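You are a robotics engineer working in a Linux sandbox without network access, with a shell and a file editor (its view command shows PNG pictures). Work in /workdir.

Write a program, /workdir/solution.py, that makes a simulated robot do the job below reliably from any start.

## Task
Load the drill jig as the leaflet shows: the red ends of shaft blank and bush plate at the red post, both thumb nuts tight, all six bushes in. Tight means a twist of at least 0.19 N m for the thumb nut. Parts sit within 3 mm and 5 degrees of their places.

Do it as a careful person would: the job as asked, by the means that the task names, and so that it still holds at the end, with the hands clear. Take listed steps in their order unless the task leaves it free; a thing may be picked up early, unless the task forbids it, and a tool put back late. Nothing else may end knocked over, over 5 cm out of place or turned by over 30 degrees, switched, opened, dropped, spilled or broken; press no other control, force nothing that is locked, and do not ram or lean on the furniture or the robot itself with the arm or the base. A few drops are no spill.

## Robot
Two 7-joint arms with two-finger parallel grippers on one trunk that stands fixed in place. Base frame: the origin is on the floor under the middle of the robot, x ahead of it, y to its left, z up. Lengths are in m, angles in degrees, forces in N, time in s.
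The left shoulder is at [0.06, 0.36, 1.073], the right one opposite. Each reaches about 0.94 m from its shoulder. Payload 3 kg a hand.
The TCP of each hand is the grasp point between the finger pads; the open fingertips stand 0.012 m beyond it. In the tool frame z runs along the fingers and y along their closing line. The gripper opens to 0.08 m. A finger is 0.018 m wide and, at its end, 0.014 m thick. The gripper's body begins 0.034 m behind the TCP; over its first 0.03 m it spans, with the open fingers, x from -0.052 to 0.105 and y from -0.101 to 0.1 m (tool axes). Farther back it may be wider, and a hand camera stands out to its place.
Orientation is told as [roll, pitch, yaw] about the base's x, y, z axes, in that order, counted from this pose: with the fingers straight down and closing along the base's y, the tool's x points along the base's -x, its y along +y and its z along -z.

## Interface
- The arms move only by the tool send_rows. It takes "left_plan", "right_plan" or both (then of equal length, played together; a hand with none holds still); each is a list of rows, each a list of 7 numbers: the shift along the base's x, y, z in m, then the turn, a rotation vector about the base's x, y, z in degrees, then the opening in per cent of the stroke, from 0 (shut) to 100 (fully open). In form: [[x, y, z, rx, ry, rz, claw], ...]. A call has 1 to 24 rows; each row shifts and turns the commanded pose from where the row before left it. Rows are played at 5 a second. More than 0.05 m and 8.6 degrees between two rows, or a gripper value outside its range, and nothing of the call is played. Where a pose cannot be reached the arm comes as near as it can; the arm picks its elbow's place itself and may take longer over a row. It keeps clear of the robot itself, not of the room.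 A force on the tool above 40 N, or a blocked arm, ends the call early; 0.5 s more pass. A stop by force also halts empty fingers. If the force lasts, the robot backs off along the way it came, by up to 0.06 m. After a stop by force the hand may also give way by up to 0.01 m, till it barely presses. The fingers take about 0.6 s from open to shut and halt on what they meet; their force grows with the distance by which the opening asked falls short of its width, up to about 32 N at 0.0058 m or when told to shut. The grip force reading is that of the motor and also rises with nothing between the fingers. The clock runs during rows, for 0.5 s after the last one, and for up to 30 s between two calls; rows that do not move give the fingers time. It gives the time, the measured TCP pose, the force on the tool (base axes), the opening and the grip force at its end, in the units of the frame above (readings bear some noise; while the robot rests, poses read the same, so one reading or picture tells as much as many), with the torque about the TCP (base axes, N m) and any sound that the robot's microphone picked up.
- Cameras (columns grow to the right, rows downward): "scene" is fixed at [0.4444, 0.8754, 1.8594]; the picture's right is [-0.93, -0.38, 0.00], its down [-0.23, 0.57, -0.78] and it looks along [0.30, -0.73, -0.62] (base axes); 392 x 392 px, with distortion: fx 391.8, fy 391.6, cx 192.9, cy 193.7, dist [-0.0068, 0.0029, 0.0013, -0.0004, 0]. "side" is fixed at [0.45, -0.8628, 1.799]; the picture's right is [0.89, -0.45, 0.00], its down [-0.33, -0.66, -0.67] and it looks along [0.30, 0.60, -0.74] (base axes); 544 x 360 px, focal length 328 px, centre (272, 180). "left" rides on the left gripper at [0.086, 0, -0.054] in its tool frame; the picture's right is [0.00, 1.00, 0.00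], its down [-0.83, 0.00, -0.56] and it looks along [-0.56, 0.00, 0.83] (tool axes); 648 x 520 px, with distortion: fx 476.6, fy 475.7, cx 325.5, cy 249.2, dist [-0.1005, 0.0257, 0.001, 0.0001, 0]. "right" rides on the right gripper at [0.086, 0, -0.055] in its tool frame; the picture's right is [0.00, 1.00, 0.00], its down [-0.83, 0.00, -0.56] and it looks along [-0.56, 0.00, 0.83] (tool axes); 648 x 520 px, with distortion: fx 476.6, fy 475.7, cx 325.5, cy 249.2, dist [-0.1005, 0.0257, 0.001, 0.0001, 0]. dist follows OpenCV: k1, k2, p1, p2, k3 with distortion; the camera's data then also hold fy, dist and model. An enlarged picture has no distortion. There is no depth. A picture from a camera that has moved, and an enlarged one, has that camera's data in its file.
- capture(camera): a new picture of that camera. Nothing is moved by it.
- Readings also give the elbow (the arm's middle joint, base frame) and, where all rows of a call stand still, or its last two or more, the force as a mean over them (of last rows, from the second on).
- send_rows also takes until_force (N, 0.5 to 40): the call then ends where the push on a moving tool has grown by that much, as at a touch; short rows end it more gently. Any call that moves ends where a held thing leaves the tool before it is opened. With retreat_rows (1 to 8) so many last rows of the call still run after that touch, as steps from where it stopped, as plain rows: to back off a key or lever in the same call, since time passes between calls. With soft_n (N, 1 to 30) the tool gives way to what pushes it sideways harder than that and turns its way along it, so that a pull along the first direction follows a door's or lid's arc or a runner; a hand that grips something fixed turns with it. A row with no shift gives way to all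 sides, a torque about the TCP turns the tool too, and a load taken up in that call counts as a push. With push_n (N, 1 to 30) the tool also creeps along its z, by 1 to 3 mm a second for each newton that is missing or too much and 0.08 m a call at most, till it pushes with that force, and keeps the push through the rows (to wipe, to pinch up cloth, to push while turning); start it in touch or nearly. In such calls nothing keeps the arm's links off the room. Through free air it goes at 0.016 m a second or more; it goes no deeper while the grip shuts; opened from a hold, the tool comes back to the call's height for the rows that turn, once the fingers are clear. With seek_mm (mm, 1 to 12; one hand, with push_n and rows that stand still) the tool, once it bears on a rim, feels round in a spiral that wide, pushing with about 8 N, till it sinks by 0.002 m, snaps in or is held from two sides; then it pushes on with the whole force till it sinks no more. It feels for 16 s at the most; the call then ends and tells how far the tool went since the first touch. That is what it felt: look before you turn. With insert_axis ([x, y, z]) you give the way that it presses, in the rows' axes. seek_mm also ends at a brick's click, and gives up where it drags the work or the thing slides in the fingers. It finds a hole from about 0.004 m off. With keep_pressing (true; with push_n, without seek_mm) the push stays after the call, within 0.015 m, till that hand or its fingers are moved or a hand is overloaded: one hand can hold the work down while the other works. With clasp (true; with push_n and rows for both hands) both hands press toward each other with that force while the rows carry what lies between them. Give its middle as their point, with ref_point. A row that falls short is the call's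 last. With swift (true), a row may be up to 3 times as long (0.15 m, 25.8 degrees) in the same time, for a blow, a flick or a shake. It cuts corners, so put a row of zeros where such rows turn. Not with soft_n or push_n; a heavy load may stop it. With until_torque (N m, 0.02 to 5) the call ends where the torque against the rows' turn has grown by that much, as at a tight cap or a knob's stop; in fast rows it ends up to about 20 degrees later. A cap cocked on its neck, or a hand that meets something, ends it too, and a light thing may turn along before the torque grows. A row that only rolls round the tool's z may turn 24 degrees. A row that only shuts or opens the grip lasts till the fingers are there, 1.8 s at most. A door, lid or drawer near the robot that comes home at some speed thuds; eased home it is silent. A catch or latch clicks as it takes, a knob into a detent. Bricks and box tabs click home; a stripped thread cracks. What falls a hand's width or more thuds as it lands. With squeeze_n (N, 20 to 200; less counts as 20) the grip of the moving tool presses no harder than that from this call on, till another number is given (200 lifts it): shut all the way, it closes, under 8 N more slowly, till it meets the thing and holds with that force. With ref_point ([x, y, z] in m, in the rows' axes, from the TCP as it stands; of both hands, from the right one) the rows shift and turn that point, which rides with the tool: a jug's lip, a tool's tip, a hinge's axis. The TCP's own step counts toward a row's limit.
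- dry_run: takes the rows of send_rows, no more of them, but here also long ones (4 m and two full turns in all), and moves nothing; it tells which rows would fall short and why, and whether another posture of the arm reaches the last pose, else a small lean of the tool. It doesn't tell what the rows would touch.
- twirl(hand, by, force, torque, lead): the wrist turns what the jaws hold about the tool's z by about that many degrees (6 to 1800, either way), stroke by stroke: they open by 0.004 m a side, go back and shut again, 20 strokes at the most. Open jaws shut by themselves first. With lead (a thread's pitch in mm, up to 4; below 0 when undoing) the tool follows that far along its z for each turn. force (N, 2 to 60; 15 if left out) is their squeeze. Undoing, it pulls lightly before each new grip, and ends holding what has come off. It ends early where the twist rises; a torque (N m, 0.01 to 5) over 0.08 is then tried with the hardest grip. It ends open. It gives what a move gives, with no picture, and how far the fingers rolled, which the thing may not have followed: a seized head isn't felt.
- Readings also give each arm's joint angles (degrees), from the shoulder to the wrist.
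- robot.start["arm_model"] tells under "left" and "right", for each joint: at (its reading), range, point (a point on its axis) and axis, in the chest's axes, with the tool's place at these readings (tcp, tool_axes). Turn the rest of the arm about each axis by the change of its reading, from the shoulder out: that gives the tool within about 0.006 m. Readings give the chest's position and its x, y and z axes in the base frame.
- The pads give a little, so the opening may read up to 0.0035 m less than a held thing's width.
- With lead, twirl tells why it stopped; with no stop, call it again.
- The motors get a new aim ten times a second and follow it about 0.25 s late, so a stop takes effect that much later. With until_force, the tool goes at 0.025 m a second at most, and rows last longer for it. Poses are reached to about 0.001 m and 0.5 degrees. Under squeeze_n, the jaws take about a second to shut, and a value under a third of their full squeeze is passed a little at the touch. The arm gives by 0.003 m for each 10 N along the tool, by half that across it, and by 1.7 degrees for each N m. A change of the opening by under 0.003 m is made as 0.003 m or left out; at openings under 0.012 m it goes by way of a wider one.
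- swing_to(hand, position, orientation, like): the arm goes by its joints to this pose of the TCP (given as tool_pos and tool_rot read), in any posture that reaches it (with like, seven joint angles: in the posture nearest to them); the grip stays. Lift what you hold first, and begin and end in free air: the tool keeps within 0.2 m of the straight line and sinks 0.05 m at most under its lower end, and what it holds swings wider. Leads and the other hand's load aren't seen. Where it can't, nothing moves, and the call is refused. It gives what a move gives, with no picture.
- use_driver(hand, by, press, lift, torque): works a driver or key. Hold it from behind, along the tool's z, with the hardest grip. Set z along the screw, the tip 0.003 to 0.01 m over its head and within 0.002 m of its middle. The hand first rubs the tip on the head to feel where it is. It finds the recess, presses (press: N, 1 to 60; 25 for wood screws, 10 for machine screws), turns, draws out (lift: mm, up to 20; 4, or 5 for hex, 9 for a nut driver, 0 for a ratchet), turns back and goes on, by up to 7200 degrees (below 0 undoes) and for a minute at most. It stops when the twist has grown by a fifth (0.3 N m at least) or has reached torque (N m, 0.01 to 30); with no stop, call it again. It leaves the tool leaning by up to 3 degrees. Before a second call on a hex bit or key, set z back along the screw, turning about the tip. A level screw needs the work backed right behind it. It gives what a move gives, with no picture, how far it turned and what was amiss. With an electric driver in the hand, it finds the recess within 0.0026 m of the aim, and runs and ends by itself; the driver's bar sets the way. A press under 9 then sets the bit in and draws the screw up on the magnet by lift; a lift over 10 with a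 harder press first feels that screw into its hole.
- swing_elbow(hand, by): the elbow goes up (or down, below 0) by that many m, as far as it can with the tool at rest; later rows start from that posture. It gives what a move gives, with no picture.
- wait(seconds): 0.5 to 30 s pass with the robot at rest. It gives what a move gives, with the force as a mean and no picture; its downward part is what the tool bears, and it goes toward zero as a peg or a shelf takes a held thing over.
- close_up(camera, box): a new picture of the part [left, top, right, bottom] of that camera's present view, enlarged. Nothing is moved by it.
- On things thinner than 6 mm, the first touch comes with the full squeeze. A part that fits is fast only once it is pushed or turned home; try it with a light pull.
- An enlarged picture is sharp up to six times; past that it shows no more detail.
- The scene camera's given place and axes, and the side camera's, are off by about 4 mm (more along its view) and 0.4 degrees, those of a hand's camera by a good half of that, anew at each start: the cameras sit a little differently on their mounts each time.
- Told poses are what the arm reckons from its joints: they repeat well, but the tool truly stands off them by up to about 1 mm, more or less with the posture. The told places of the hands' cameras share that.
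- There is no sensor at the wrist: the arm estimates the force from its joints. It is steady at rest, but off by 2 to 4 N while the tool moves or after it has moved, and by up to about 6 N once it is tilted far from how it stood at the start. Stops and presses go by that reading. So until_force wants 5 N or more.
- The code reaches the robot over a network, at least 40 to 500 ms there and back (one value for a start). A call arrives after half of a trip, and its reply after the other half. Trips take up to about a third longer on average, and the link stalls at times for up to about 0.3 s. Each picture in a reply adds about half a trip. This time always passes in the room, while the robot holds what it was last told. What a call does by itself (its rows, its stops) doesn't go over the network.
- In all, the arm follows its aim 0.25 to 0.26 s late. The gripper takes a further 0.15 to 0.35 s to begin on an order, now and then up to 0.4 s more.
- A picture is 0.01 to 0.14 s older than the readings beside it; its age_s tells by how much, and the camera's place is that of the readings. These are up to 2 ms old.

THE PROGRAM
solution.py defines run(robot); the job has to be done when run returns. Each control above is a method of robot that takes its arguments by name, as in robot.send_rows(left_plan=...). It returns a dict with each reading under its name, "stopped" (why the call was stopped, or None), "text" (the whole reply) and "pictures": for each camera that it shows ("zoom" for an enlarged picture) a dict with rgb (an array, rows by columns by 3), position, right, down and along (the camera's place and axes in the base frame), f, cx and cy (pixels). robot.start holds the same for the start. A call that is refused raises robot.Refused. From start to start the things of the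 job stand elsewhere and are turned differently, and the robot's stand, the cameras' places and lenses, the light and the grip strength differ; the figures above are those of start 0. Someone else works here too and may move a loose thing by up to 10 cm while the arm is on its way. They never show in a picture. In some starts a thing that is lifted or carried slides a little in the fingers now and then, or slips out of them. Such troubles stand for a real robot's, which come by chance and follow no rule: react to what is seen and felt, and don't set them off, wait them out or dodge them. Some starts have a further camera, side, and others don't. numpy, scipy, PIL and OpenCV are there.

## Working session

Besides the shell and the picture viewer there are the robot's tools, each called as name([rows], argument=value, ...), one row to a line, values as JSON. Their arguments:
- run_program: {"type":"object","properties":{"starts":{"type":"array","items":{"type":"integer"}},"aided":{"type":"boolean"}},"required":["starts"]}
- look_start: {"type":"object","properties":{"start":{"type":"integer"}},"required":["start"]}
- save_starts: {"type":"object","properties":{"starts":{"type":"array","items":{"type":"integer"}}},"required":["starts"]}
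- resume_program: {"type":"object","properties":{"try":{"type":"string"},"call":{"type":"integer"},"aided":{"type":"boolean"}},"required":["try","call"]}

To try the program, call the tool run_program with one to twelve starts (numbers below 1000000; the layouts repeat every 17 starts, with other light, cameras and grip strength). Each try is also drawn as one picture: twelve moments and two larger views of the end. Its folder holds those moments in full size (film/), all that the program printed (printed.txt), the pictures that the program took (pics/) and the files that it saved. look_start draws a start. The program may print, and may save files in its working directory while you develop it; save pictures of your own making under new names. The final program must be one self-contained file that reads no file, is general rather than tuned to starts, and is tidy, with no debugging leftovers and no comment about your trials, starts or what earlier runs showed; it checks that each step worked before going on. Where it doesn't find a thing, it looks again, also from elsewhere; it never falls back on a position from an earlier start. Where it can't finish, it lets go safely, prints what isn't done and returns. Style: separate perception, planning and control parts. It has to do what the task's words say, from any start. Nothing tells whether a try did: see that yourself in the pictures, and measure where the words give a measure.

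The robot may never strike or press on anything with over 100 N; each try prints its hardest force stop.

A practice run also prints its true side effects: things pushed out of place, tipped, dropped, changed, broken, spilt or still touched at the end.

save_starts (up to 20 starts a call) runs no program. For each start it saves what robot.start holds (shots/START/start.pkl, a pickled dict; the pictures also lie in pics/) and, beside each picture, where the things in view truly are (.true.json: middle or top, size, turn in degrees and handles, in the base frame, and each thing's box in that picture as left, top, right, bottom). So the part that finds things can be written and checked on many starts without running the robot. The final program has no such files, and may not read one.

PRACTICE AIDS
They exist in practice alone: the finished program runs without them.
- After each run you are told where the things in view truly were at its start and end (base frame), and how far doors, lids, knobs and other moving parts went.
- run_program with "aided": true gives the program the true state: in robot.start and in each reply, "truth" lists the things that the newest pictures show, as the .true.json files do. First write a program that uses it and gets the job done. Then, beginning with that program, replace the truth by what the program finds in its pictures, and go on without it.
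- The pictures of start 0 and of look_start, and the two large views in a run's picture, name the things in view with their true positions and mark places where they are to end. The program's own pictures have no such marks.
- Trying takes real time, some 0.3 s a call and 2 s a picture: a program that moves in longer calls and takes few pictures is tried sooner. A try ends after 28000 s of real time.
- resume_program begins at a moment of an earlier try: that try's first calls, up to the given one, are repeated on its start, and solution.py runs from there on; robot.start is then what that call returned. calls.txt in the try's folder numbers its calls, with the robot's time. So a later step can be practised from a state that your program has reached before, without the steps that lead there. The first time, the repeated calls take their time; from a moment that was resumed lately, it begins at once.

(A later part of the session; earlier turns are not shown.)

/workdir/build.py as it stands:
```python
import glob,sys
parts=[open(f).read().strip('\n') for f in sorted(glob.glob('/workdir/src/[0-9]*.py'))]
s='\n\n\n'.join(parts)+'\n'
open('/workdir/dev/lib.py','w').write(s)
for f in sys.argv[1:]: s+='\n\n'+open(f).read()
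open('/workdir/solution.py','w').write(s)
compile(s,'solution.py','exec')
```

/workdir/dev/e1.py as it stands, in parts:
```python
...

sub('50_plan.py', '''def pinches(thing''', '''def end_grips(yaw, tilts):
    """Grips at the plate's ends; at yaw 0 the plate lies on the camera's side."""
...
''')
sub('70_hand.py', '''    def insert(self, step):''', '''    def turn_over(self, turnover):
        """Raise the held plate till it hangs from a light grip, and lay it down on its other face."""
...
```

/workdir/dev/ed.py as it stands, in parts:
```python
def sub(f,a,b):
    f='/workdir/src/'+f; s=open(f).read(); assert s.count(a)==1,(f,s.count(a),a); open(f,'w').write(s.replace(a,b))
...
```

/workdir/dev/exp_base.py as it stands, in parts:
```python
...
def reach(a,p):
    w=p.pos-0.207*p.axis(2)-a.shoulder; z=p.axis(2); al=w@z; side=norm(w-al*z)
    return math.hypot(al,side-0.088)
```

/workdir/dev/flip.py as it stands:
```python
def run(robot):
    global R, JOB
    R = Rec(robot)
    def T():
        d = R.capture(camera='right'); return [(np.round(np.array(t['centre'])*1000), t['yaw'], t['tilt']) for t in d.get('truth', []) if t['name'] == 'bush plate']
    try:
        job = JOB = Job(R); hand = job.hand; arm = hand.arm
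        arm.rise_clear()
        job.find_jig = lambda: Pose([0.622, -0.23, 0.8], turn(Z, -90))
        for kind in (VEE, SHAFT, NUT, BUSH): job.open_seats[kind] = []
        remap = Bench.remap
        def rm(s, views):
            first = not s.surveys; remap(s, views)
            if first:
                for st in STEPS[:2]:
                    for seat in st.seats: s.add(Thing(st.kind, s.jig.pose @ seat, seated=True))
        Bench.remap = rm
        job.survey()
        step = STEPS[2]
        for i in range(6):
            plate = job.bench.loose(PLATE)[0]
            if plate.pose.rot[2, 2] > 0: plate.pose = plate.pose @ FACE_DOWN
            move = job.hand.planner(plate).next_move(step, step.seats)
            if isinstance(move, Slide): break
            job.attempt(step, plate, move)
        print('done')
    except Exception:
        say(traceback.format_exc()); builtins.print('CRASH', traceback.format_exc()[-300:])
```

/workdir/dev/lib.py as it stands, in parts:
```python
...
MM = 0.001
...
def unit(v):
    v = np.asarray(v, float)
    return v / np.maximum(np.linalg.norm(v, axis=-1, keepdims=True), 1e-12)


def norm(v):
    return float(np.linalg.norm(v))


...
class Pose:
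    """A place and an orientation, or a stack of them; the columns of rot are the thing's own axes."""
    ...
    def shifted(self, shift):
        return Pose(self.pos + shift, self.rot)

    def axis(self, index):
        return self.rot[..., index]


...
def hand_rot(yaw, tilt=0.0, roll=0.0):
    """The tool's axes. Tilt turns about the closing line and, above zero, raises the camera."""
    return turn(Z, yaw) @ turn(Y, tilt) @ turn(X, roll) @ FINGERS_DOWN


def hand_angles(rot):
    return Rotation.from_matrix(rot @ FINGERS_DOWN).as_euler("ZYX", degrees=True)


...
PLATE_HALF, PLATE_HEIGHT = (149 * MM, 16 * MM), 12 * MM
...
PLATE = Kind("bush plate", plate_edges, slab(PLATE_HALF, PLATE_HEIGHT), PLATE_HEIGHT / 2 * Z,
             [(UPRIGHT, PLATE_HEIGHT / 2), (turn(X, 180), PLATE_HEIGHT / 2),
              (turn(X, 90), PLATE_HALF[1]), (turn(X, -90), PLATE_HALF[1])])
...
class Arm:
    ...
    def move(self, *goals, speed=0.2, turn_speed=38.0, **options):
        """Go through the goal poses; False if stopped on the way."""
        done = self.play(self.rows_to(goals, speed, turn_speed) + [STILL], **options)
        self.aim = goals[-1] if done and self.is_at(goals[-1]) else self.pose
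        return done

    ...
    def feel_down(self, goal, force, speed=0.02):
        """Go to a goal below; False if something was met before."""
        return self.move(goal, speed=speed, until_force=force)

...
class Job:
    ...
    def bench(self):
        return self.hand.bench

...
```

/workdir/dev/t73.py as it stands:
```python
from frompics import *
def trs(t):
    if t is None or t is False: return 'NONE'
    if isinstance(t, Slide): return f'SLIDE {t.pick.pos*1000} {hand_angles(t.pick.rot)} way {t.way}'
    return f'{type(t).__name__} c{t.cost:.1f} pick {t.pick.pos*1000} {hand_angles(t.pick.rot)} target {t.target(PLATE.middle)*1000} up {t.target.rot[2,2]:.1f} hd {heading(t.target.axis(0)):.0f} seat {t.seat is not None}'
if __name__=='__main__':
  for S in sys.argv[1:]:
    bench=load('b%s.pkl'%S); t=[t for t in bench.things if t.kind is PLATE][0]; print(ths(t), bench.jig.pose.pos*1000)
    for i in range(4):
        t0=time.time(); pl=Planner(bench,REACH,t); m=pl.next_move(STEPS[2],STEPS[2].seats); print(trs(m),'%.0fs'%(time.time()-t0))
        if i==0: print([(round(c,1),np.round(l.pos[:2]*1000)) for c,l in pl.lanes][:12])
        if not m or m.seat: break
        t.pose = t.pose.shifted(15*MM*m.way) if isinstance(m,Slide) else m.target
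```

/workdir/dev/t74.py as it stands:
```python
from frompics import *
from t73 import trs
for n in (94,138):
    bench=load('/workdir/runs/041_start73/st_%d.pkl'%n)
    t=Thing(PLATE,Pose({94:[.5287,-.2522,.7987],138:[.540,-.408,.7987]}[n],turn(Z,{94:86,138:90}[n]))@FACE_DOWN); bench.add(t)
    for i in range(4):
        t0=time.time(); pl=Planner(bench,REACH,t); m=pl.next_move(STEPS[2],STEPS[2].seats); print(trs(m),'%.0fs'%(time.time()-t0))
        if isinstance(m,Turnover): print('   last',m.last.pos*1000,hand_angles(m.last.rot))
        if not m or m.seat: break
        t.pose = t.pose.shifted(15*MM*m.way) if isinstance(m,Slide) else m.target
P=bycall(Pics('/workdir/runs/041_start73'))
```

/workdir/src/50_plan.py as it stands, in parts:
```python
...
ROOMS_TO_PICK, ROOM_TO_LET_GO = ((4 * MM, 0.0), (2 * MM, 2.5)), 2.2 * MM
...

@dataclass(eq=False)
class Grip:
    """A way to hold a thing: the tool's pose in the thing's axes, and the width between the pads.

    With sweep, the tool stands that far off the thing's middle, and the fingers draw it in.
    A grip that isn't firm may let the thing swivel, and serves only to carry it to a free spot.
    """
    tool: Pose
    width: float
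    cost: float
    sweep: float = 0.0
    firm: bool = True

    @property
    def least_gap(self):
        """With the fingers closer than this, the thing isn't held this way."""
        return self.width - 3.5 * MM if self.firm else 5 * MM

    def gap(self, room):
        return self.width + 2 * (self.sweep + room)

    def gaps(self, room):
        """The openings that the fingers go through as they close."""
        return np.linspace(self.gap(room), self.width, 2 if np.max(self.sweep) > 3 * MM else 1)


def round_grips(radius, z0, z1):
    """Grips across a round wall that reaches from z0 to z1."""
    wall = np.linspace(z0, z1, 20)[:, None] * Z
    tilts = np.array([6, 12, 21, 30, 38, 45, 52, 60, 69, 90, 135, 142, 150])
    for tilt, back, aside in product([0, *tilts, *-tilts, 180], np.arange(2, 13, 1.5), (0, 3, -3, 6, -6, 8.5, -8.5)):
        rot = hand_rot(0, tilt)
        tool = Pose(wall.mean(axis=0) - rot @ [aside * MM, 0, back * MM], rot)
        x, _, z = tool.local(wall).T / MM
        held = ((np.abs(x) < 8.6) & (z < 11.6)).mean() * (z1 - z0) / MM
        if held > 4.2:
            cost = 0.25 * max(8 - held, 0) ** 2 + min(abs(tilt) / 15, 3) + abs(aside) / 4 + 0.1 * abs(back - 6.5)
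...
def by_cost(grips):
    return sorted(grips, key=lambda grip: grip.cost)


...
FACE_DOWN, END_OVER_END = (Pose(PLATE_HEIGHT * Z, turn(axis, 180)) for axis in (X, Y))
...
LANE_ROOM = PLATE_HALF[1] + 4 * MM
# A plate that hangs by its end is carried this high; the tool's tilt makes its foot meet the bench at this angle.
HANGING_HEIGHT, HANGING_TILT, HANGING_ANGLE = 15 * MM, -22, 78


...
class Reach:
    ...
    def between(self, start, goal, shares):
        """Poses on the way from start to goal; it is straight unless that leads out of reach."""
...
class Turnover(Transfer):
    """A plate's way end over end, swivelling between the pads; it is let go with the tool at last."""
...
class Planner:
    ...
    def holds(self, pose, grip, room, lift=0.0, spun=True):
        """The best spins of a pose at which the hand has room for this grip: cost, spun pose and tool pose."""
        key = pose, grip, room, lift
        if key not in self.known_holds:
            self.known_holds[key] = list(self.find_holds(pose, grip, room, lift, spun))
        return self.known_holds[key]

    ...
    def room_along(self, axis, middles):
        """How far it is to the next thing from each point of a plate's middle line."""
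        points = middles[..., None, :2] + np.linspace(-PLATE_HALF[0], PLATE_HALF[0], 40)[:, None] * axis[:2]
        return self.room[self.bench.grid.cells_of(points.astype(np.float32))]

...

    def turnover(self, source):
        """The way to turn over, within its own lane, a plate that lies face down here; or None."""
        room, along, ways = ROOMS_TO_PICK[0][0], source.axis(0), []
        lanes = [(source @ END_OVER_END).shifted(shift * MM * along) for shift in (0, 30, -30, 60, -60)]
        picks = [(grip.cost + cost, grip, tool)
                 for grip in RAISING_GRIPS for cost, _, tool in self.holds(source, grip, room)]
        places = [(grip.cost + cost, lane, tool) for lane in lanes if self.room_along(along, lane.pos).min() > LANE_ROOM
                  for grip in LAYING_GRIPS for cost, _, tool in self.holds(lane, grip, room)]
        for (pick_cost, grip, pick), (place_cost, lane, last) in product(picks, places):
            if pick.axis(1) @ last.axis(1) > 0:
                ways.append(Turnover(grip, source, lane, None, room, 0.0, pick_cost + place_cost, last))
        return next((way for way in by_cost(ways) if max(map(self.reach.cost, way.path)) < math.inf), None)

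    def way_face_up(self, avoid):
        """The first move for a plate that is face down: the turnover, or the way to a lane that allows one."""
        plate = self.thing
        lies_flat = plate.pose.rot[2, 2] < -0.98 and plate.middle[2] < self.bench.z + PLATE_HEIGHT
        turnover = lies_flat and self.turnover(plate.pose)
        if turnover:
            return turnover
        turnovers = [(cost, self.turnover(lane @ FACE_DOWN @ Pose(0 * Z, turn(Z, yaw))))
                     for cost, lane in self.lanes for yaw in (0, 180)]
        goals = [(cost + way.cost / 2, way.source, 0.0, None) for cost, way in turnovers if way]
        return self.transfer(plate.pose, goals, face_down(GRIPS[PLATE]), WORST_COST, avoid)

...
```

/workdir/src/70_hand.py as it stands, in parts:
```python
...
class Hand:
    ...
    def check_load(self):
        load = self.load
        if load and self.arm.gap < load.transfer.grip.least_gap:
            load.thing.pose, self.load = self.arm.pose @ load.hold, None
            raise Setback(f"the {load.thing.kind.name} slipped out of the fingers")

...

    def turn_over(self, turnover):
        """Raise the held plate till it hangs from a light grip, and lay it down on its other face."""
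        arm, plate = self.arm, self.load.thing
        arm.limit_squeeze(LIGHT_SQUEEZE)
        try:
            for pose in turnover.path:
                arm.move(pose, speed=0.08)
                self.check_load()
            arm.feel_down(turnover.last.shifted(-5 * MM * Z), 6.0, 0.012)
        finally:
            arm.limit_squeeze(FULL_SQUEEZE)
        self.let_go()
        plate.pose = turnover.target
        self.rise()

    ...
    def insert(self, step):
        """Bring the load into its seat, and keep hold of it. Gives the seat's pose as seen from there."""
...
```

resume_program(try="040_start74", call=160, aided=true)

```text
start 74: the program ran to its end; ended at 1212 s after 403 calls; force stops 5, the hardest at 52 N; side effects: none; picture: runs/045_start74/film.png
truly, at the start (base frame, m): vee block middle [0.648, -0.43, 0.815], turned -8.0 degrees; vee block middle [0.696, -0.302, 0.815], turned 169.0 degrees; shaft blank middle [0.474, -0.23, 0.819], turned 90.0 degrees; bush plate middle [0.545, -0.211, 0.806], turned -86.0 degrees; drill bush middle [0.466, -0.058, 0.81], turned -96.0 degrees; drill bush middle [0.534, -0.026, 0.815], turned -90.0 degrees; drill bush middle [0.611, -0.057, 0.81], turned -114.0 degrees; drill bush middle [0.551, 0.073, 0.81], turned 171.0 degrees; drill bush middle [0.674, -0.021, 0.81], turned 23.0 degrees; drill bush middle [0.59, 0.104, 0.81], turned -119.0 degrees; thumb nut middle [0.468, -0.008, 0.807], turned -88.0 degrees; thumb nut middle [0.522, -0.503, 0.807], turned -64.0 degrees; green plug middle [0.463, 0.121, 0.806], turned -180.0 degrees; red plug middle [0.494, 0.126, 0.806], turned 0.0 degrees; blue plug middle [0.521, 0.121, 0.806], turned -180.0 degrees; yellow plug middle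 [0.55, 0.126, 0.806], turned -180.0 degrees
truly, at the end (base frame, m): vee block middle [0.622, -0.284, 0.825], turned -90.0 degrees; vee block middle [0.622, -0.168, 0.825], turned 90.0 degrees; shaft blank middle [0.622, -0.229, 0.838], turned -90.0 degrees; bush plate middle [0.539, -0.268, 0.806], turned -90.0 degrees; drill bush middle [0.466, -0.058, 0.81], turned -96.0 degrees; drill bush middle [0.534, -0.026, 0.815], turned -90.0 degrees; drill bush middle [0.611, -0.057, 0.81], turned -114.0 degrees; drill bush middle [0.551, 0.073, 0.81], turned 171.0 degrees; drill bush middle [0.674, -0.021, 0.81], turned 23.0 degrees; drill bush middle [0.59, 0.104, 0.81], turned -119.0 degrees; thumb nut middle [0.468, -0.008, 0.807], turned -88.0 degrees; thumb nut middle [0.521, -0.503, 0.807], turned -68.0 degrees; power key of the roller stand middle [0.742, -0.41, 0.821], slid to -0.0 (shut 0.0, open 0.002); idle roller middle [0.772, -0.41, 0.85], turned to 0.0 degrees (shut 0.0, open 360.0); driven roller middle [0.798, -0.41, 0.85], turned to 0.0 degrees (shut 0.0, open 360.0); reject crate middle [0.82, -0.09, 0.837], turned -90.0 degrees
truly, parts that move: power key of the roller stand slides from 0 (shut) to 2 (open) mm: -0 at the start, -0 to -0 on the way, -0 at the end; idle roller turns from 0 (shut) to 360 (open) degrees: 0 at the start, 0 to 0 on the way, 0 at the end; driven roller turns from 0 (shut) to 360 (open) degrees: 0 at the start, 0 to 0 on the way, 0 at the end; right bench drawer slides from 0 (shut) to 340 (open) mm: 0 at the start, 0 to 0 on the way, 0 at the end
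[403] done
```

```bash
cd /workdir && grep -v -- "-> None" runs/045_start74/trace.txt | grep -v "remap\|again" | cut -c1-240 | head -50
```

```text
[29 p14 378s] locate_jig [ 621.3 -229.9  799.7] [-90.   0.   0.] mount [-1.3 -1.  -1.2] (9s)
[29 p14 378s] recognise bush plate guess [ 550.7 -314.4  805.7] -> bush plate [ 544.1 -210.7  805.7] up 1.00 s0.89 err [-0.9  0.3 -0.3] tilt 0 yaw -86.0 col 0.47 
[29 p14 378s] PLAN bush plate [ 544.1 -210.7  805.7] up -1.00 s0.89 err [-0.9  0.3 -0.3] tilt 0 yaw -86.0 :: c20.5 g15.8 sw0 firm 1 seat None room4 sh0 pick [94.  0.  0.] place [-90.   0.   0.] tool [-48.  -8.]
[41 p16 424s] take gap 31.7 hold [47.8  0.   8.5] [ 0.  -0.1  0. ] joints [  8.1  17.5  13.5 133.7  -7.9  29.5 -65.5] 
[44 p16 436s] send_rows {'until_force': 6.0} stopped in row 12 : FORCE;  z 820.0
[46 p16 440s] set_down [ 541.3 -267.9  811.7] [ 90.   0. 180.] 
[74 p29 496s] recognise bush plate guess [ 541.4 -162.7  805.6] -> bush plate [ 541.2 -266.7  805.6] up 1.00 s0.84 err [-0.8  0.3 -0.4] tilt 0 yaw 90.0 col 0.45 
[74 p29 496s] PLAN bush plate [ 541.2 -266.7  805.6] up -1.00 s0.84 err [-0.8  0.3 -0.4] tilt 0 yaw 90.0 :: TURNOVER c2.5 pick [ 541.4 -134.7  813.6] [89.9  0.  -0. ] last [ 540.9 -428.7  813.6] [89.9  0.  -0. ] target [ 541.1 -296.7  799.6
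[86 p31 539s] take gap 31.9 hold [132.8  -0.    1.1] [180.    0.2  -0. ] joints [  8.6  20.   15.7 131.  -10.8  30.  -57.1] 
[101 p31 570s] send_rows {} stops so far: 1, the hardest at 40 N | stopped in row 6 : the force on the tool passed its limit at 40 N (the readings are from after the stop);  z 1063.6
[108 p31 587s] send_rows {'until_force': 6.0} stops so far: 1, the hardest at 40 N | stopped in row 22 : FORCE;  z 812.4
[139 p44 635s] recognise bush plate guess [ 540.6 -384.9  805.7] -> bush plate [ 540.7 -280.9  805.7] up -1.00 s0.75 err [-0.3  0.1 -0.3] tilt 180 yaw -90.0 col 0.77 
[139 p44 635s] PLAN bush plate [ 540.7 -280.9  805.7] up -1.00 s0.75 err [-0.3  0.1 -0.3] tilt 180 yaw -90.0 :: TURNOVER c2.5 pick [ 540.9 -148.9  813.7] [89.9  0.   0. ] last [ 540.6 -412.9  813.7] [89.9  0.   0. ] target [ 540.7 -280.9  7
[151 p46 676s] take gap 31.9 hold [132.2   0.    2. ] [ 0.  -0.1 -0. ] joints [ 19.1  18.6   4.4 132.4  -2.4  29.  -64.6] 
[166 p46 706s] send_rows {} stops so far: 2, the hardest at 40 N | stopped in row 4 : the force on the tool passed its limit at 40 N (the readings are from after the stop);  z 1079.4
[167 p46 708s] send_rows {} stops so far: 3, the hardest at 43 N | stopped in row 7 : the force on the tool passed its limit at 43 N (the readings are from after the stop);  z 1066.6
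[168 p46 710s] send_rows {} stops so far: 4, the hardest at 43 N | stopped in row 5 : the force on the tool passed its limit at 40 N (the readings are from after the stop);  z 1058.6
[169 p46 712s] send_rows {} stops so far: 5, the hardest at 52 N | stopped in row 6 : the force on the tool passed its limit at 52 N (the readings are from after the stop);  z 1024.0
[173 p46 723s] send_rows {'until_force': 6.0} stops so far: 5, the hardest at 52 N | stopped in row 21 : FORCE;  z 812.5
[206 p59 787s] recognise bush plate guess [ 539.9 -184.8  805.5] -> bush plate [ 539.4 -288.8  805.5] up 1.00 s0.90 err [-0.6  0.2 -0.5] tilt 0 yaw 90.0 col 0.49 
[206 p59 787s] PLAN bush plate [ 539.4 -288.8  805.5] up -1.00 s0.90 err [-0.6  0.2 -0.5] tilt 0 yaw 90.0 :: TURNOVER c8.0 pick [ 540.  -156.8  813.5] [89.8  0.  -0. ] last [ 538.9 -420.8  813.5] [89.8  0.  -0. ] target [ 539.4 -288.8  799.
[219 p61 830s] take gap 31.9 hold [131.5  -0.    2.5] [180.    0.1  -0. ] joints [ 18.6  18.2   4.2 133.1  -3.   28.9 -64.3] 
[241 p61 877s] send_rows {'until_force': 6.0} stops so far: 5, the hardest at 52 N | stopped in row 22 : FORCE;  z 812.4
[270 p74 923s] recognise bush plate guess [ 539.5 -374.9  805.6] -> bush plate [ 539.5 -270.9  805.6] up -1.00 s0.78 err [-0.5  0.1 -0.4] tilt 180 yaw -90.0 col 0.61 
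[270 p74 923s] PLAN bush plate [ 539.5 -270.9  805.6] up -1.00 s0.78 err [-0.5  0.1 -0.4] tilt 180 yaw -90.0 :: TURNOVER c2.0 pick [ 539.6 -138.9  813.6] [90.  0.  0.] last [ 539.4 -432.9  813.6] [90. -0.  0.] target [ 539.5 -300.9  799.6] 
[283 p76 965s] take gap 31.9 hold [132.2  -0.    1.7] [-0.   0.1  0. ] joints [ 20.2  19.1   4.3 131.5  -2.7  29.7 -62.9] 
[305 p76 1011s] send_rows {'until_force': 6.0} stops so far: 5, the hardest at 52 N | stopped in row 22 : FORCE;  z 811.9
[336 p89 1059s] recognise bush plate guess [ 539.4 -178.8  805.6] -> bush plate [ 538.7 -282.8  805.6] up 1.00 s0.78 err [-0.3  0.2 -0.4] tilt 0 yaw 90.0 col 0.58 
[336 p89 1059s] PLAN bush plate [ 538.7 -282.8  805.6] up -1.00 s0.78 err [-0.3  0.2 -0.4] tilt 0 yaw 90.0 :: TURNOVER c2.5 pick [ 539.7 -150.8  813.6] [89.6  0.  -0. ] last [ 537.7 -414.8  813.6] [89.6  0.  -0. ] target [ 538.7 -282.8  799
[348 p91 1101s] take gap 31.9 hold [132.1   0.    2.2] [-180.     0.1    0. ] joints [ 27.7  18.3  -3.9 132.7   2.5  29.1 -68. ] 
[370 p91 1148s] send_rows {'until_force': 6.0} stops so far: 5, the hardest at 52 N | stopped in row 21 : FORCE;  z 812.3
[403 p104 1212s] recognise bush plate guess [ 538.3 -371.8  805.4] -> bush plate [ 539.  -267.8  805.4] up -1.00 s0.79 err [-0.   0.2 -0.6] tilt 180 yaw -90.0 col 0.86 
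[403 p104 1212s] ## done
```

```bash
cd /workdir && cat > /tmp/e.py <<'E'
import sys; sys.path.insert(0,'/workdir/dev')
from ed import *
sub('50_plan.py','''# A plate that hangs by its end is carried this high; the tool's tilt makes its foot meet the bench at this angle.
HANGING_HEIGHT, HANGING_TILT, HANGING_ANGLE = 15 * MM, -22, 78
''','''# A plate that hangs by its end is carried this high. The tool tilts so that the foot trails, by up to that much.
HANGING_HEIGHT, HANGING_TILT, TRAIL = 15 * MM, -22, 55 * MM
''')
between('50_plan.py','''    @property
    def path(self):''','@dataclass(eq=False)\nclass Slide','''    @property
    def path(self):
        """Up till the plate hangs, and back to where its foot is to meet the bench."""
        raised, carried = over_foot(self.pick, self.source, 0, 0), over_foot(self.last, self.target, 10, HANGING_TILT)
        return arc(self.pick, raised) + [pose.shifted(HANGING_HEIGHT * Z) for pose in (raised, carried)]


def over_foot(tool, plate, beyond_mm, tilt):
    """Where the tool that holds a lying plate by one end stands once it has raised it on the other."""
    inward = (plate(PLATE.middle) - tool.pos) * [1, 1, 0]
    length = norm(inward) + PLATE_HALF[0]
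    return Pose(tool.pos + (length + beyond_mm * MM) * unit(inward) + length * Z,
                hand_rot(hand_angles(tool.rot)[0], tilt))


def arc(low, high):
    """Poses after low on a quarter ellipse that rises from there and comes level at high."""
    yaw, tilt, _ = hand_angles(high.rot)
    return [Pose(low.pos + (high.pos - low.pos) * (math.sin(angle) * Z + (1 - math.cos(angle)) * (X + Y)),
                 hand_rot(yaw, tilt * math.sin(angle))) for angle in np.radians(range(10, 91, 10))]


''')
between('50_plan.py','    def turnover(self, source):','    def way_face_up','''    def turnover(self, source):
        """The way to turn over, within its own lane, a plate that lies face down here; or None."""
        room, along, ways = ROOMS_TO_PICK[0][0], source.axis(0), []
        lanes = [(source @ END_OVER_END).shifted(shift * MM * along) for shift in (0, 30, -30, 60, -60, 90, -90)]
        picks = [(grip.cost + cost, grip, tool)
                 for grip in RAISING_GRIPS for cost, _, tool in self.holds(source, grip, room)]
        places = [(grip.cost + cost, lane, tool)
                  for lane in lanes for grip in LAYING_GRIPS for cost, _, tool in self.holds(lane, grip, room)]
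        for (pick_cost, grip, pick), (place_cost, lane, last) in product(picks, places):
            swept = lane.pos + np.outer((0, TRAIL), unit(lane.pos - last.pos))
            if pick.axis(1) @ last.axis(1) > 0 and self.room_along(along, swept).min() > LANE_ROOM:
                ways.append(Turnover(grip, source, lane, None, room, 0.0, pick_cost + place_cost, last))
        return next((way for way in by_cost(ways) if max(map(self.reach.cost, way.path)) < math.inf), None)

''')
sub('70_hand.py','''            for pose in turnover.path:
                arm.move(pose, speed=0.08)
                self.check_load()
            arm.feel_down(turnover.last.shifted(-5 * MM * Z), 6.0, 0.012)
''','''            self.follow(turnover.path)
            arm.feel_down(arm.aim.shifted(-2.2 * HANGING_HEIGHT * Z), 6.0, 0.01)
            self.follow(arc(turnover.last, arm.pose)[-2::-1])
            arm.feel_down(turnover.last.shifted(-3 * MM * Z), 6.0, 0.012)
''')
sub('70_hand.py','''    def turn_over(self, turnover):''','''    def follow(self, poses):
        for pose in poses:
            self.arm.move(pose, speed=0.08)
            self.check_load()

    def turn_over(self, turnover):''')
E
python3 /tmp/e.py; python3 build.py; python3 dev/lint.py; cd dev; python3 t73.py 71 | cut -c1-200 | grep -v "^\[("; python3 t74.py 2>&1 | head -7; cd ..
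sed -i 's/range(6)/range(4)/' dev/flip.py; python3 build.py dev/dbg.py dev/flip.py
```

```text
undefined []
unused []
long []
bush plate [ 591.3 -282.1  806.3] [ -87.3    0.  -180. ] snan [ 670.9 -281.2  800.5]
Transfer c2.5 pick [ 591.3 -282.1  817.3] [92.7  0.   0. ] target [ 586.9 -371.2  806.5] up -1.0 hd -90 seat False 1s
Turnover c2.0 pick [ 587.  -239.2  814.5] [90.  0.  0.] target [ 586.9 -401.2  806.5] up 1.0 hd 90 seat False 0s
Transfer c4.9 pick [ 586.9 -377.2  817.5] [-90.   0.   0.] target [ 670.9 -281.2  849.5] up 1.0 hd -90 seat True 0s
Transfer c19.2 pick [ 532.  -204.3  818.7] [86.  0. -0.] target [ 539.8 -322.5  804.7] up -1.0 hd -90 seat False 1s
Turnover c2.0 pick [ 539.9 -190.5  812.7] [89.9  0.   0. ] target [ 539.7 -412.5  804.7] up 1.0 hd 90 seat False 0s
   last [ 539.6 -544.5  812.7] [89.9 -0.   0. ]
Transfer c7.7 pick [ 539.7 -380.5  813.2] [-90.1   0.    0. ] target [ 621.8 -280.5  847.7] up 1.0 hd -90 seat True 0s
Turnover c4.0 pick [ 540.  -540.   812.7] [-90.   0.   0.] target [ 540.  -318.   804.7] up 1.0 hd -90 seat False 0s
   last [ 540.  -186.   812.7] [-90.   0.   0.]
Transfer c1.5 pick [ 540.  -318.   815.7] [90.  0. -0.] target [ 621.8 -280.5  847.7] up 1.0 hd -90 seat True 0s
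```

resume_program(try="040_start74", call=160, aided=true)

```text
start 74: the program ran to its end; ended at 941 s after 272 calls; force stops 1, the hardest at 40 N; side effects: none; picture: runs/046_start74/film.png
truly, at the start (base frame, m): vee block middle [0.648, -0.43, 0.815], turned -8.0 degrees; vee block middle [0.696, -0.302, 0.815], turned 169.0 degrees; shaft blank middle [0.474, -0.23, 0.819], turned 90.0 degrees; bush plate middle [0.545, -0.211, 0.806], turned -86.0 degrees; drill bush middle [0.466, -0.058, 0.81], turned -96.0 degrees; drill bush middle [0.534, -0.026, 0.815], turned -90.0 degrees; drill bush middle [0.611, -0.057, 0.81], turned -114.0 degrees; drill bush middle [0.551, 0.073, 0.81], turned 171.0 degrees; drill bush middle [0.674, -0.021, 0.81], turned 23.0 degrees; drill bush middle [0.59, 0.104, 0.81], turned -119.0 degrees; thumb nut middle [0.468, -0.008, 0.807], turned -88.0 degrees; thumb nut middle [0.522, -0.503, 0.807], turned -64.0 degrees; green plug middle [0.463, 0.121, 0.806], turned -180.0 degrees; red plug middle [0.494, 0.126, 0.806], turned 0.0 degrees; blue plug middle [0.521, 0.121, 0.806], turned -180.0 degrees; yellow plug middle [0.55, 0.126, 0.806], turned -180.0 degrees
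truly, at the end (base frame, m): vee block middle [0.622, -0.284, 0.825], turned -90.0 degrees; vee block middle [0.622, -0.168, 0.825], turned 90.0 degrees; shaft blank middle [0.622, -0.229, 0.838], turned -90.0 degrees; bush plate middle [0.542, -0.269, 0.806], turned -90.0 degrees; drill bush middle [0.466, -0.058, 0.81], turned -96.0 degrees; drill bush middle [0.534, -0.026, 0.815], turned -90.0 degrees; drill bush middle [0.611, -0.057, 0.81], turned -114.0 degrees; drill bush middle [0.551, 0.073, 0.81], turned 171.0 degrees; drill bush middle [0.674, -0.021, 0.81], turned 23.0 degrees; drill bush middle [0.59, 0.104, 0.81], turned -119.0 degrees; thumb nut middle [0.468, -0.008, 0.807], turned -88.0 degrees; thumb nut middle [0.522, -0.503, 0.807], turned -64.0 degrees; idle roller middle [0.772, -0.41, 0.85], turned to 0.0 degrees (shut 0.0, open 360.0); driven roller middle [0.798, -0.41, 0.85], turned to 0.0 degrees (shut 0.0, open 360.0); reject crate middle [0.82, -0.09, 0.837], turned -90.0 degrees; blue plug middle [0.521, 0.121, 0.806], turned -180.0 degrees
truly, parts that move: power key of the roller stand slides from 0 (shut) to 2 (open) mm: -0 at the start, -0 to -0 on the way, -0 at the end; idle roller turns from 0 (shut) to 360 (open) degrees: 0 at the start, 0 to 0 on the way, 0 at the end; driven roller turns from 0 (shut) to 360 (open) degrees: 0 at the start, 0 to 0 on the way, 0 at the end; right bench drawer slides from 0 (shut) to 340 (open) mm: 0 at the start, 0 to 0 on the way, 0 at the end
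[272] done
```

```bash
cd /workdir && grep -v -- "-> None" runs/046_start74/trace.txt | grep -v "remap\|again" | cut -c1-240 | head -50
```

```text
[29 p14 378s] locate_jig [ 621.4 -230.   799.6] [-90.   0.   0.] mount [-1.  -1.1 -1. ] (9s)
[29 p14 378s] recognise bush plate guess [ 550.8 -314.5  805.6] -> bush plate [ 544.  -210.7  805.6] up 1.00 s0.89 err [-1.   0.3 -0.4] tilt 0 yaw -86.0 col 0.46 
[29 p14 378s] PLAN bush plate [ 544.  -210.7  805.6] up -1.00 s0.89 err [-1.   0.3 -0.4] tilt 0 yaw -86.0 :: c20.5 g15.8 sw0 firm 1 seat None room4 sh0 pick [94.  0.  0.] place [-90.   0.   0.] tool [-48.  -8.]
[40 p16 423s] take gap 31.7 hold [47.9  0.   8.2] [ 0.  -0.2  0. ] joints [  8.   17.6  13.6 133.5  -8.2  29.7 -65.8] 
[45 p16 439s] set_down [ 541.4 -268.   811.6] [ 90.   0. 180.] 
[75 p29 497s] recognise bush plate guess [ 541.  -163.2  805.6] -> bush plate [ 541.1 -267.2  805.6] up 1.00 s0.91 err [-0.9 -0.2 -0.4] tilt 0 yaw 90.0 col 0.48 
[75 p29 497s] PLAN bush plate [ 541.1 -267.2  805.6] up -1.00 s0.91 err [-0.9 -0.2 -0.4] tilt 0 yaw 90.0 :: TURNOVER c2.0 pick [ 541.  -135.2  813.6] [90.  0. -0.] last [ 541.1 -429.2  813.6] [90.  0. -0.] target [ 541.1 -297.2  799.6] [-90
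[85 p31 536s] take gap 31.9 hold [132.2   0.    2.3] [-180.    0.    0.] joints [  9.9  19.8  14.4 131.2  -9.9  29.7 -58. ] 
[98 p31 566s] send_rows {'until_force': 6.0} stopped in row 15 : FORCE;  z 1088.7
[108 p31 589s] send_rows {'until_force': 6.0} stops so far: 1, the hardest at 40 N | stopped in row 12 : the force on the tool passed its limit at 40 N (the readings are from after the stop);  z 811.9
[139 p44 638s] recognise bush plate guess [ 540.  -381.5  805.6] -> bush plate [ 540.3 -277.5  805.6] up -1.00 s0.72 err [-0.7  0.5 -0.4] tilt 180 yaw -90.0 col 0.72 
[139 p44 638s] PLAN bush plate [ 540.3 -277.5  805.6] up -1.00 s0.72 err [-0.7  0.5 -0.4] tilt 180 yaw -90.0 :: TURNOVER c2.5 pick [ 540.6 -145.5  813.6] [89.9  0.   0. ] last [ 540.  -409.5  813.6] [89.9 -0.   0. ] target [ 540.3 -277.5  7
[151 p46 679s] take gap 31.9 hold [131.9  -0.    2.2] [-0.  0.  0.] joints [ 21.7  18.7   2.2 132.2  -1.7  29.2 -64.4] 
[164 p46 709s] send_rows {'until_force': 6.0} stops so far: 1, the hardest at 40 N | stopped in row 14 : FORCE;  z 1089.7
[174 p46 733s] send_rows {'until_force': 6.0} stops so far: 1, the hardest at 40 N | stopped in row 12 : FORCE;  z 812.0
[207 p59 797s] recognise bush plate guess [ 540.1 -155.7  805.6] -> bush plate [ 540.8 -259.6  805.6] up 1.00 s0.89 err [-0.2  0.4 -0.4] tilt 0 yaw 90.0 col 0.48 
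[207 p59 797s] PLAN bush plate [ 540.8 -259.6  805.6] up -1.00 s0.89 err [-0.2  0.4 -0.4] tilt 0 yaw 90.0 :: TURNOVER c20.0 pick [ 540.  -127.7  813.6] [90.4  0.  -0. ] last [ 541.9 -421.6  813.6] [90.4  0.  -0. ] target [ 541.  -289.6  799
[219 p61 839s] take gap 31.9 hold [132.   -0.    2.8] [180.   0.   0.] joints [ 20.3  19.5   5.2 130.6  -3.8  30.3 -61.9] 
[232 p61 869s] send_rows {'until_force': 6.0} stops so far: 1, the hardest at 40 N | stopped in row 16 : FORCE;  z 1088.0
[242 p61 892s] send_rows {'until_force': 6.0} stops so far: 1, the hardest at 40 N | stopped in row 11 : FORCE;  z 811.9
[272 p74 940s] recognise bush plate guess [ 541.9 -372.8  805.4] -> bush plate [ 541.1 -268.8  805.4] up -1.00 s0.73 err [-0.9  0.2 -0.6] tilt 180 yaw -90.0 col 0.78 
[272 p74 940s] ## done
```

```bash
cd /workdir && cat > /tmp/e.py <<'E'
import sys; sys.path.insert(0,'/workdir/dev')
from ed import *
sub('70_hand.py','arm.feel_down(turnover.last.shifted(-3 * MM * Z), 6.0, 0.012)','arm.feel_down(turnover.last, 6.0, 0.012)')
E
python3 /tmp/e.py; python3 build.py; python3 dev/lint.py; cat src/00_head.py | head -40; sed -n '/^@dataclass(eq=False)\nclass Turnover/,$p' src/50_plan.py; grep -n "class Turnover" -A48 src/50_plan.py; grep -n "def room_along" -A72 src/50_plan.py; grep -n "def follow" -A36 src/70_hand.py; grep -n -i "start\b\|trial\|debug\|run " solution.py | grep '#\|"""'
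```

```text
undefined []
unused []
long []
"""Load the drill jig: vee blocks, shaft blank, bush plate, thumb nuts, drill bushes.

The right arm does the work and sees with its hand camera; the left arm stands aside.
The file has four parts: the shapes of the things, perception, planning and control,
followed by the job itself. Lengths are in metres and angles in degrees.
"""

import copy
import math
from contextlib import suppress
from dataclasses import dataclass
from functools import cached_property
from itertools import product

import cv2
import numpy as np
from scipy import ndimage
from scipy.spatial.transform import Rotation

MM = 0.001
X, Y, Z = np.eye(3)


# ======================================================================================
# Geometry
# ======================================================================================

def unit(v):
    v = np.asarray(v, float)
    return v / np.maximum(np.linalg.norm(v, axis=-1, keepdims=True), 1e-12)


def norm(v):
    return float(np.linalg.norm(v))


def turn(axis, degrees):
    return cv2.Rodrigues(np.asarray(axis, float) * math.radians(degrees))[0]


241:class Turnover(Transfer):
242-    """A plate's way end over end, swivelling between the pads; it is let go with the tool at last."""
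243-    last: Pose
244-
245-    @property
246-    def path(self):
247-        """Up till the plate hangs, and back to where its foot is to meet the bench."""
248-        raised, carried = over_foot(self.pick, self.source, 0, 0), over_foot(self.last, self.target, 10, HANGING_TILT)
249-        return arc(self.pick, raised) + [pose.shifted(HANGING_HEIGHT * Z) for pose in (raised, carried)]
250-
251-
252-def over_foot(tool, plate, beyond_mm, tilt):
253-    """Where the tool that holds a lying plate by one end stands once it has raised it on the other."""
254-    inward = (plate(PLATE.middle) - tool.pos) * [1, 1, 0]
255-    length = norm(inward) + PLATE_HALF[0]
256-    return Pose(tool.pos + (length + beyond_mm * MM) * unit(inward) + length * Z,
257-                hand_rot(hand_angles(tool.rot)[0], tilt))
258-
259-
260-def arc(low, high):
261-    """Poses after low on a quarter ellipse that rises from there and comes level at high."""
262-    yaw, tilt, _ = hand_angles(high.rot)
263-    return [Pose(low.pos + (high.pos - low.pos) * (math.sin(angle) * Z + (1 - math.cos(angle)) * (X + Y)),
264-                 hand_rot(yaw, tilt * math.sin(angle))) for angle in np.radians(range(10, 91, 10))]
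265-
266-
267-@dataclass(eq=False)
268-class Slide:
269-    """A plate's way out of a tight place: the shut fingers press on it at pick, and draw it along way."""
270-    pick: Pose
271-    way: np.ndarray
272-    seat = None
273-
274-
275-def cost_of(transfer):
276-    return transfer.cost if transfer else WORST_COST
277-
278-
279-class Planner:
280-    """Plans for one thing among the others as they now stand."""
281-
282-    def __init__(self, bench, reach, thing=None):
283-        self.bench, self.reach, self.thing = bench, reach, thing
284-        heights = bench.heights(without=thing)
285-        self.tops = np.stack([bench.z + grown(heights, margin) for margin in MARGINS], axis=-1)
286-        self.spins = np.array([turn(Z, spin) for spin in (thing.kind.spins if thing else (0,))])
287-        self.known_holds = {}
288-
289-    def headroom(self, points):
432:    def room_along(self, axis, middles):
433-        """How far it is to the next thing from each point of a plate's middle line."""
434-        points = middles[..., None, :2] + np.linspace(-PLATE_HALF[0], PLATE_HALF[0], 40)[:, None] * axis[:2]
435-        return self.room[self.bench.grid.cells_of(points.astype(np.float32))]
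436-
437-    @cached_property
438-    def lanes(self):
439-        """Poses in which the plate could lie clear of everything, the way the jig does; each with a cost."""
440-        rot = self.bench.jig.pose.rot
441-        room = np.array([self.room_along(rot[:, 0], row).min(axis=-1) for row in self.bench.grid.places])
442-        rooms = [(room[self.bench.grid.cells_of(spot)], spot) for spot in self.free_spots(room, 30, 15 * MM)]
443-        return [(max(40 - room / MM, 0) / 2, Pose(spot, rot)) for room, spot in rooms if room > LANE_ROOM]
444-
445-    def turnover(self, source):
446-        """The way to turn over, within its own lane, a plate that lies face down here; or None."""
447-        room, along, ways = ROOMS_TO_PICK[0][0], source.axis(0), []
448-        lanes = [(source @ END_OVER_END).shifted(shift * MM * along) for shift in (0, 30, -30, 60, -60, 90, -90)]
449-        picks = [(grip.cost + cost, grip, tool)
450-                 for grip in RAISING_GRIPS for cost, _, tool in self.holds(source, grip, room)]
451-        places = [(grip.cost + cost, lane, tool)
452-                  for lane in lanes for grip in LAYING_GRIPS for cost, _, tool in self.holds(lane, grip, room)]
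453-        for (pick_cost, grip, pick), (place_cost, lane, last) in product(picks, places):
454-            swept = lane.pos + np.outer((0, TRAIL), unit(lane.pos - last.pos))
455-            if pick.axis(1) @ last.axis(1) > 0 and self.room_along(along, swept).min() > LANE_ROOM:
456-                ways.append(Turnover(grip, source, lane, None, room, 0.0, pick_cost + place_cost, last))
457-        return next((way for way in by_cost(ways) if max(map(self.reach.cost, way.path)) < math.inf), None)
458-
459-    def way_face_up(self, avoid):
460-        """The first move for a plate that is face down: the turnover, or the way to a lane that allows one."""
461-        plate = self.thing
462-        lies_flat = plate.pose.rot[2, 2] < -0.98 and plate.middle[2] < self.bench.z + PLATE_HEIGHT
463-        turnover = lies_flat and self.turnover(plate.pose)
464-        if turnover:
465-            return turnover
466-        turnovers = [(cost, self.turnover(lane @ FACE_DOWN @ Pose(0 * Z, turn(Z, yaw))))
467-                     for cost, lane in self.lanes for yaw in (0, 180)]
468-        goals = [(cost + way.cost / 2, way.source, 0.0, None) for cost, way in turnovers if way]
469-        return self.transfer(plate.pose, goals, face_down(GRIPS[PLATE]), WORST_COST, avoid)
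470-
471-    def slide(self):
472-        """The way to draw the plate toward the robot, if it has more room on that side; or None."""
473-        plate, axes = self.thing, level_axes(self.thing.pose)
474-        way = axes[:, 1] * np.sign(axes[:, 1] @ (self.reach.shoulder - plate.middle))
475-        ahead, behind = (self.room_along(axes[:, 0], plate.middle + side * 20 * MM * way).clip(0, 40 * MM).mean()
476-                         for side in (1, -1))
477-        if ahead < behind:
478-            return None
479-        points, picks = plate.pose(PLATE.skin), []
480-        for along, yaw in product((0, 25, -25, 50, -50), (90, -90)):
481-            spot = plate.middle + along * MM * axes[:, 0]
482-            spot[2] = points[np.linalg.norm((points - spot)[:, :2], axis=1) < 16 * MM, 2].max() + FINGER_REACH
483-            picks.append((abs(along) / 10, Pose(spot, axes @ hand_rot(yaw))))
484-        cost, pick = min(((cost + self.costs_of(pick[None], [2 * MM])[0], pick) for cost, pick in picks),
485-                         key=lambda pair: pair[0])
486-        return Slide(pick, way) if cost < WORST_COST else None
487-
488-    def next_move(self, step, seats, avoid=()):
489-        """The thing's way to one of the seats or, where that is too awkward, to a better start."""
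490-        direct = self.way_in(step, seats, avoid)
491-        if step.kind is PLATE and not direct:
492-            return self.thing.pose.rot[2, 2] < -0.5 and self.way_face_up(avoid) or self.slide()
493-        if step.kind not in SMALL_KINDS or cost_of(direct) < EASY_COST:
494-            return direct
495-        return self.way_out(step, seats, cost_of(direct) - DETOUR_COST * bool(direct), avoid) or direct
496-
497-    def early_move(self, step):
498-        """A way out that the thing should take now, as the loaded jig would hem it in; or None."""
499-        done, later = STEPS[:STEPS.index(step)], copy.copy(self.bench)
500-        later.things = [thing for thing in later.things if all(thing.kind is not other.kind for other in done)]
501-        later.things += [Thing(other.kind, later.jig.pose @ seat) for other in done for seat in other.seats]
502-        cost = cost_of(Planner(later, self.reach, self.thing).next_move(step, step.seats))
503-        return self.way_out(step, step.seats, cost - DETOUR_COST) if cost > EASY_COST else None
504-
182:    def follow(self, poses):
183-        for pose in poses:
184-            self.arm.move(pose, speed=0.08)
185-            self.check_load()
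186-
187-    def turn_over(self, turnover):
188-        """Raise the held plate till it hangs from a light grip, and lay it down on its other face."""
189-        arm, plate = self.arm, self.load.thing
190-        arm.limit_squeeze(LIGHT_SQUEEZE)
191-        try:
192-            self.follow(turnover.path)
193-            arm.feel_down(arm.aim.shifted(-2.2 * HANGING_HEIGHT * Z), 6.0, 0.01)
194-            self.follow(arc(turnover.last, arm.pose)[-2::-1])
195-            arm.feel_down(turnover.last, 6.0, 0.012)
196-        finally:
197-            arm.limit_squeeze(FULL_SQUEEZE)
198-        self.let_go()
199-        plate.pose = turnover.target
200-        self.rise()
201-
202-    def slide(self, slide):
203-        """Draw the plate aside with the fingertips."""
204-        arm = self.arm
205-        arm.opening = 0.0
206-        self.travel(slide.pick.shifted(20 * MM * Z))
207-        if arm.feel_down(slide.pick.shifted(-6 * MM * Z), 6.0, 0.01):
208-            raise Setback("the fingertips didn't meet the bush plate")
209-        arm.wipe(28 * MM * slide.way, 8)
210-        self.rise()
211-
212-    def insert(self, step):
213-        """Bring the load into its seat, and keep hold of it. Gives the seat's pose as seen from there."""
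214-        arm, load = self.arm, self.load
215-        target, short = load.transfer.target, load.transfer.short
216-        near_enough = min(3 * MM, (step.entry - short) / 2)
217-        for _ in range(3):
218-            over = (target @ load.hold.inverse()).shifted((step.entry + 15 * MM) * Z)
1276:        """Poses on the way from start to goal; it is straight unless that leads out of reach."""
1501:        """A small thing's way to a better place to start from, or None."""
1573:        """The thing's way to one of the seats or, where that is too awkward, to a better start."""
2012:        """Run the held nut down its stud and tighten it; leaves the fingers open round it.
```

```bash
cd /workdir && python3 build.py && cp solution.py dev/plain_v27.py && rm -rf src_v27 && cp -r src src_v27 && tail -4 solution.py
```

```text
def run(robot):
    Job(robot).run()
```

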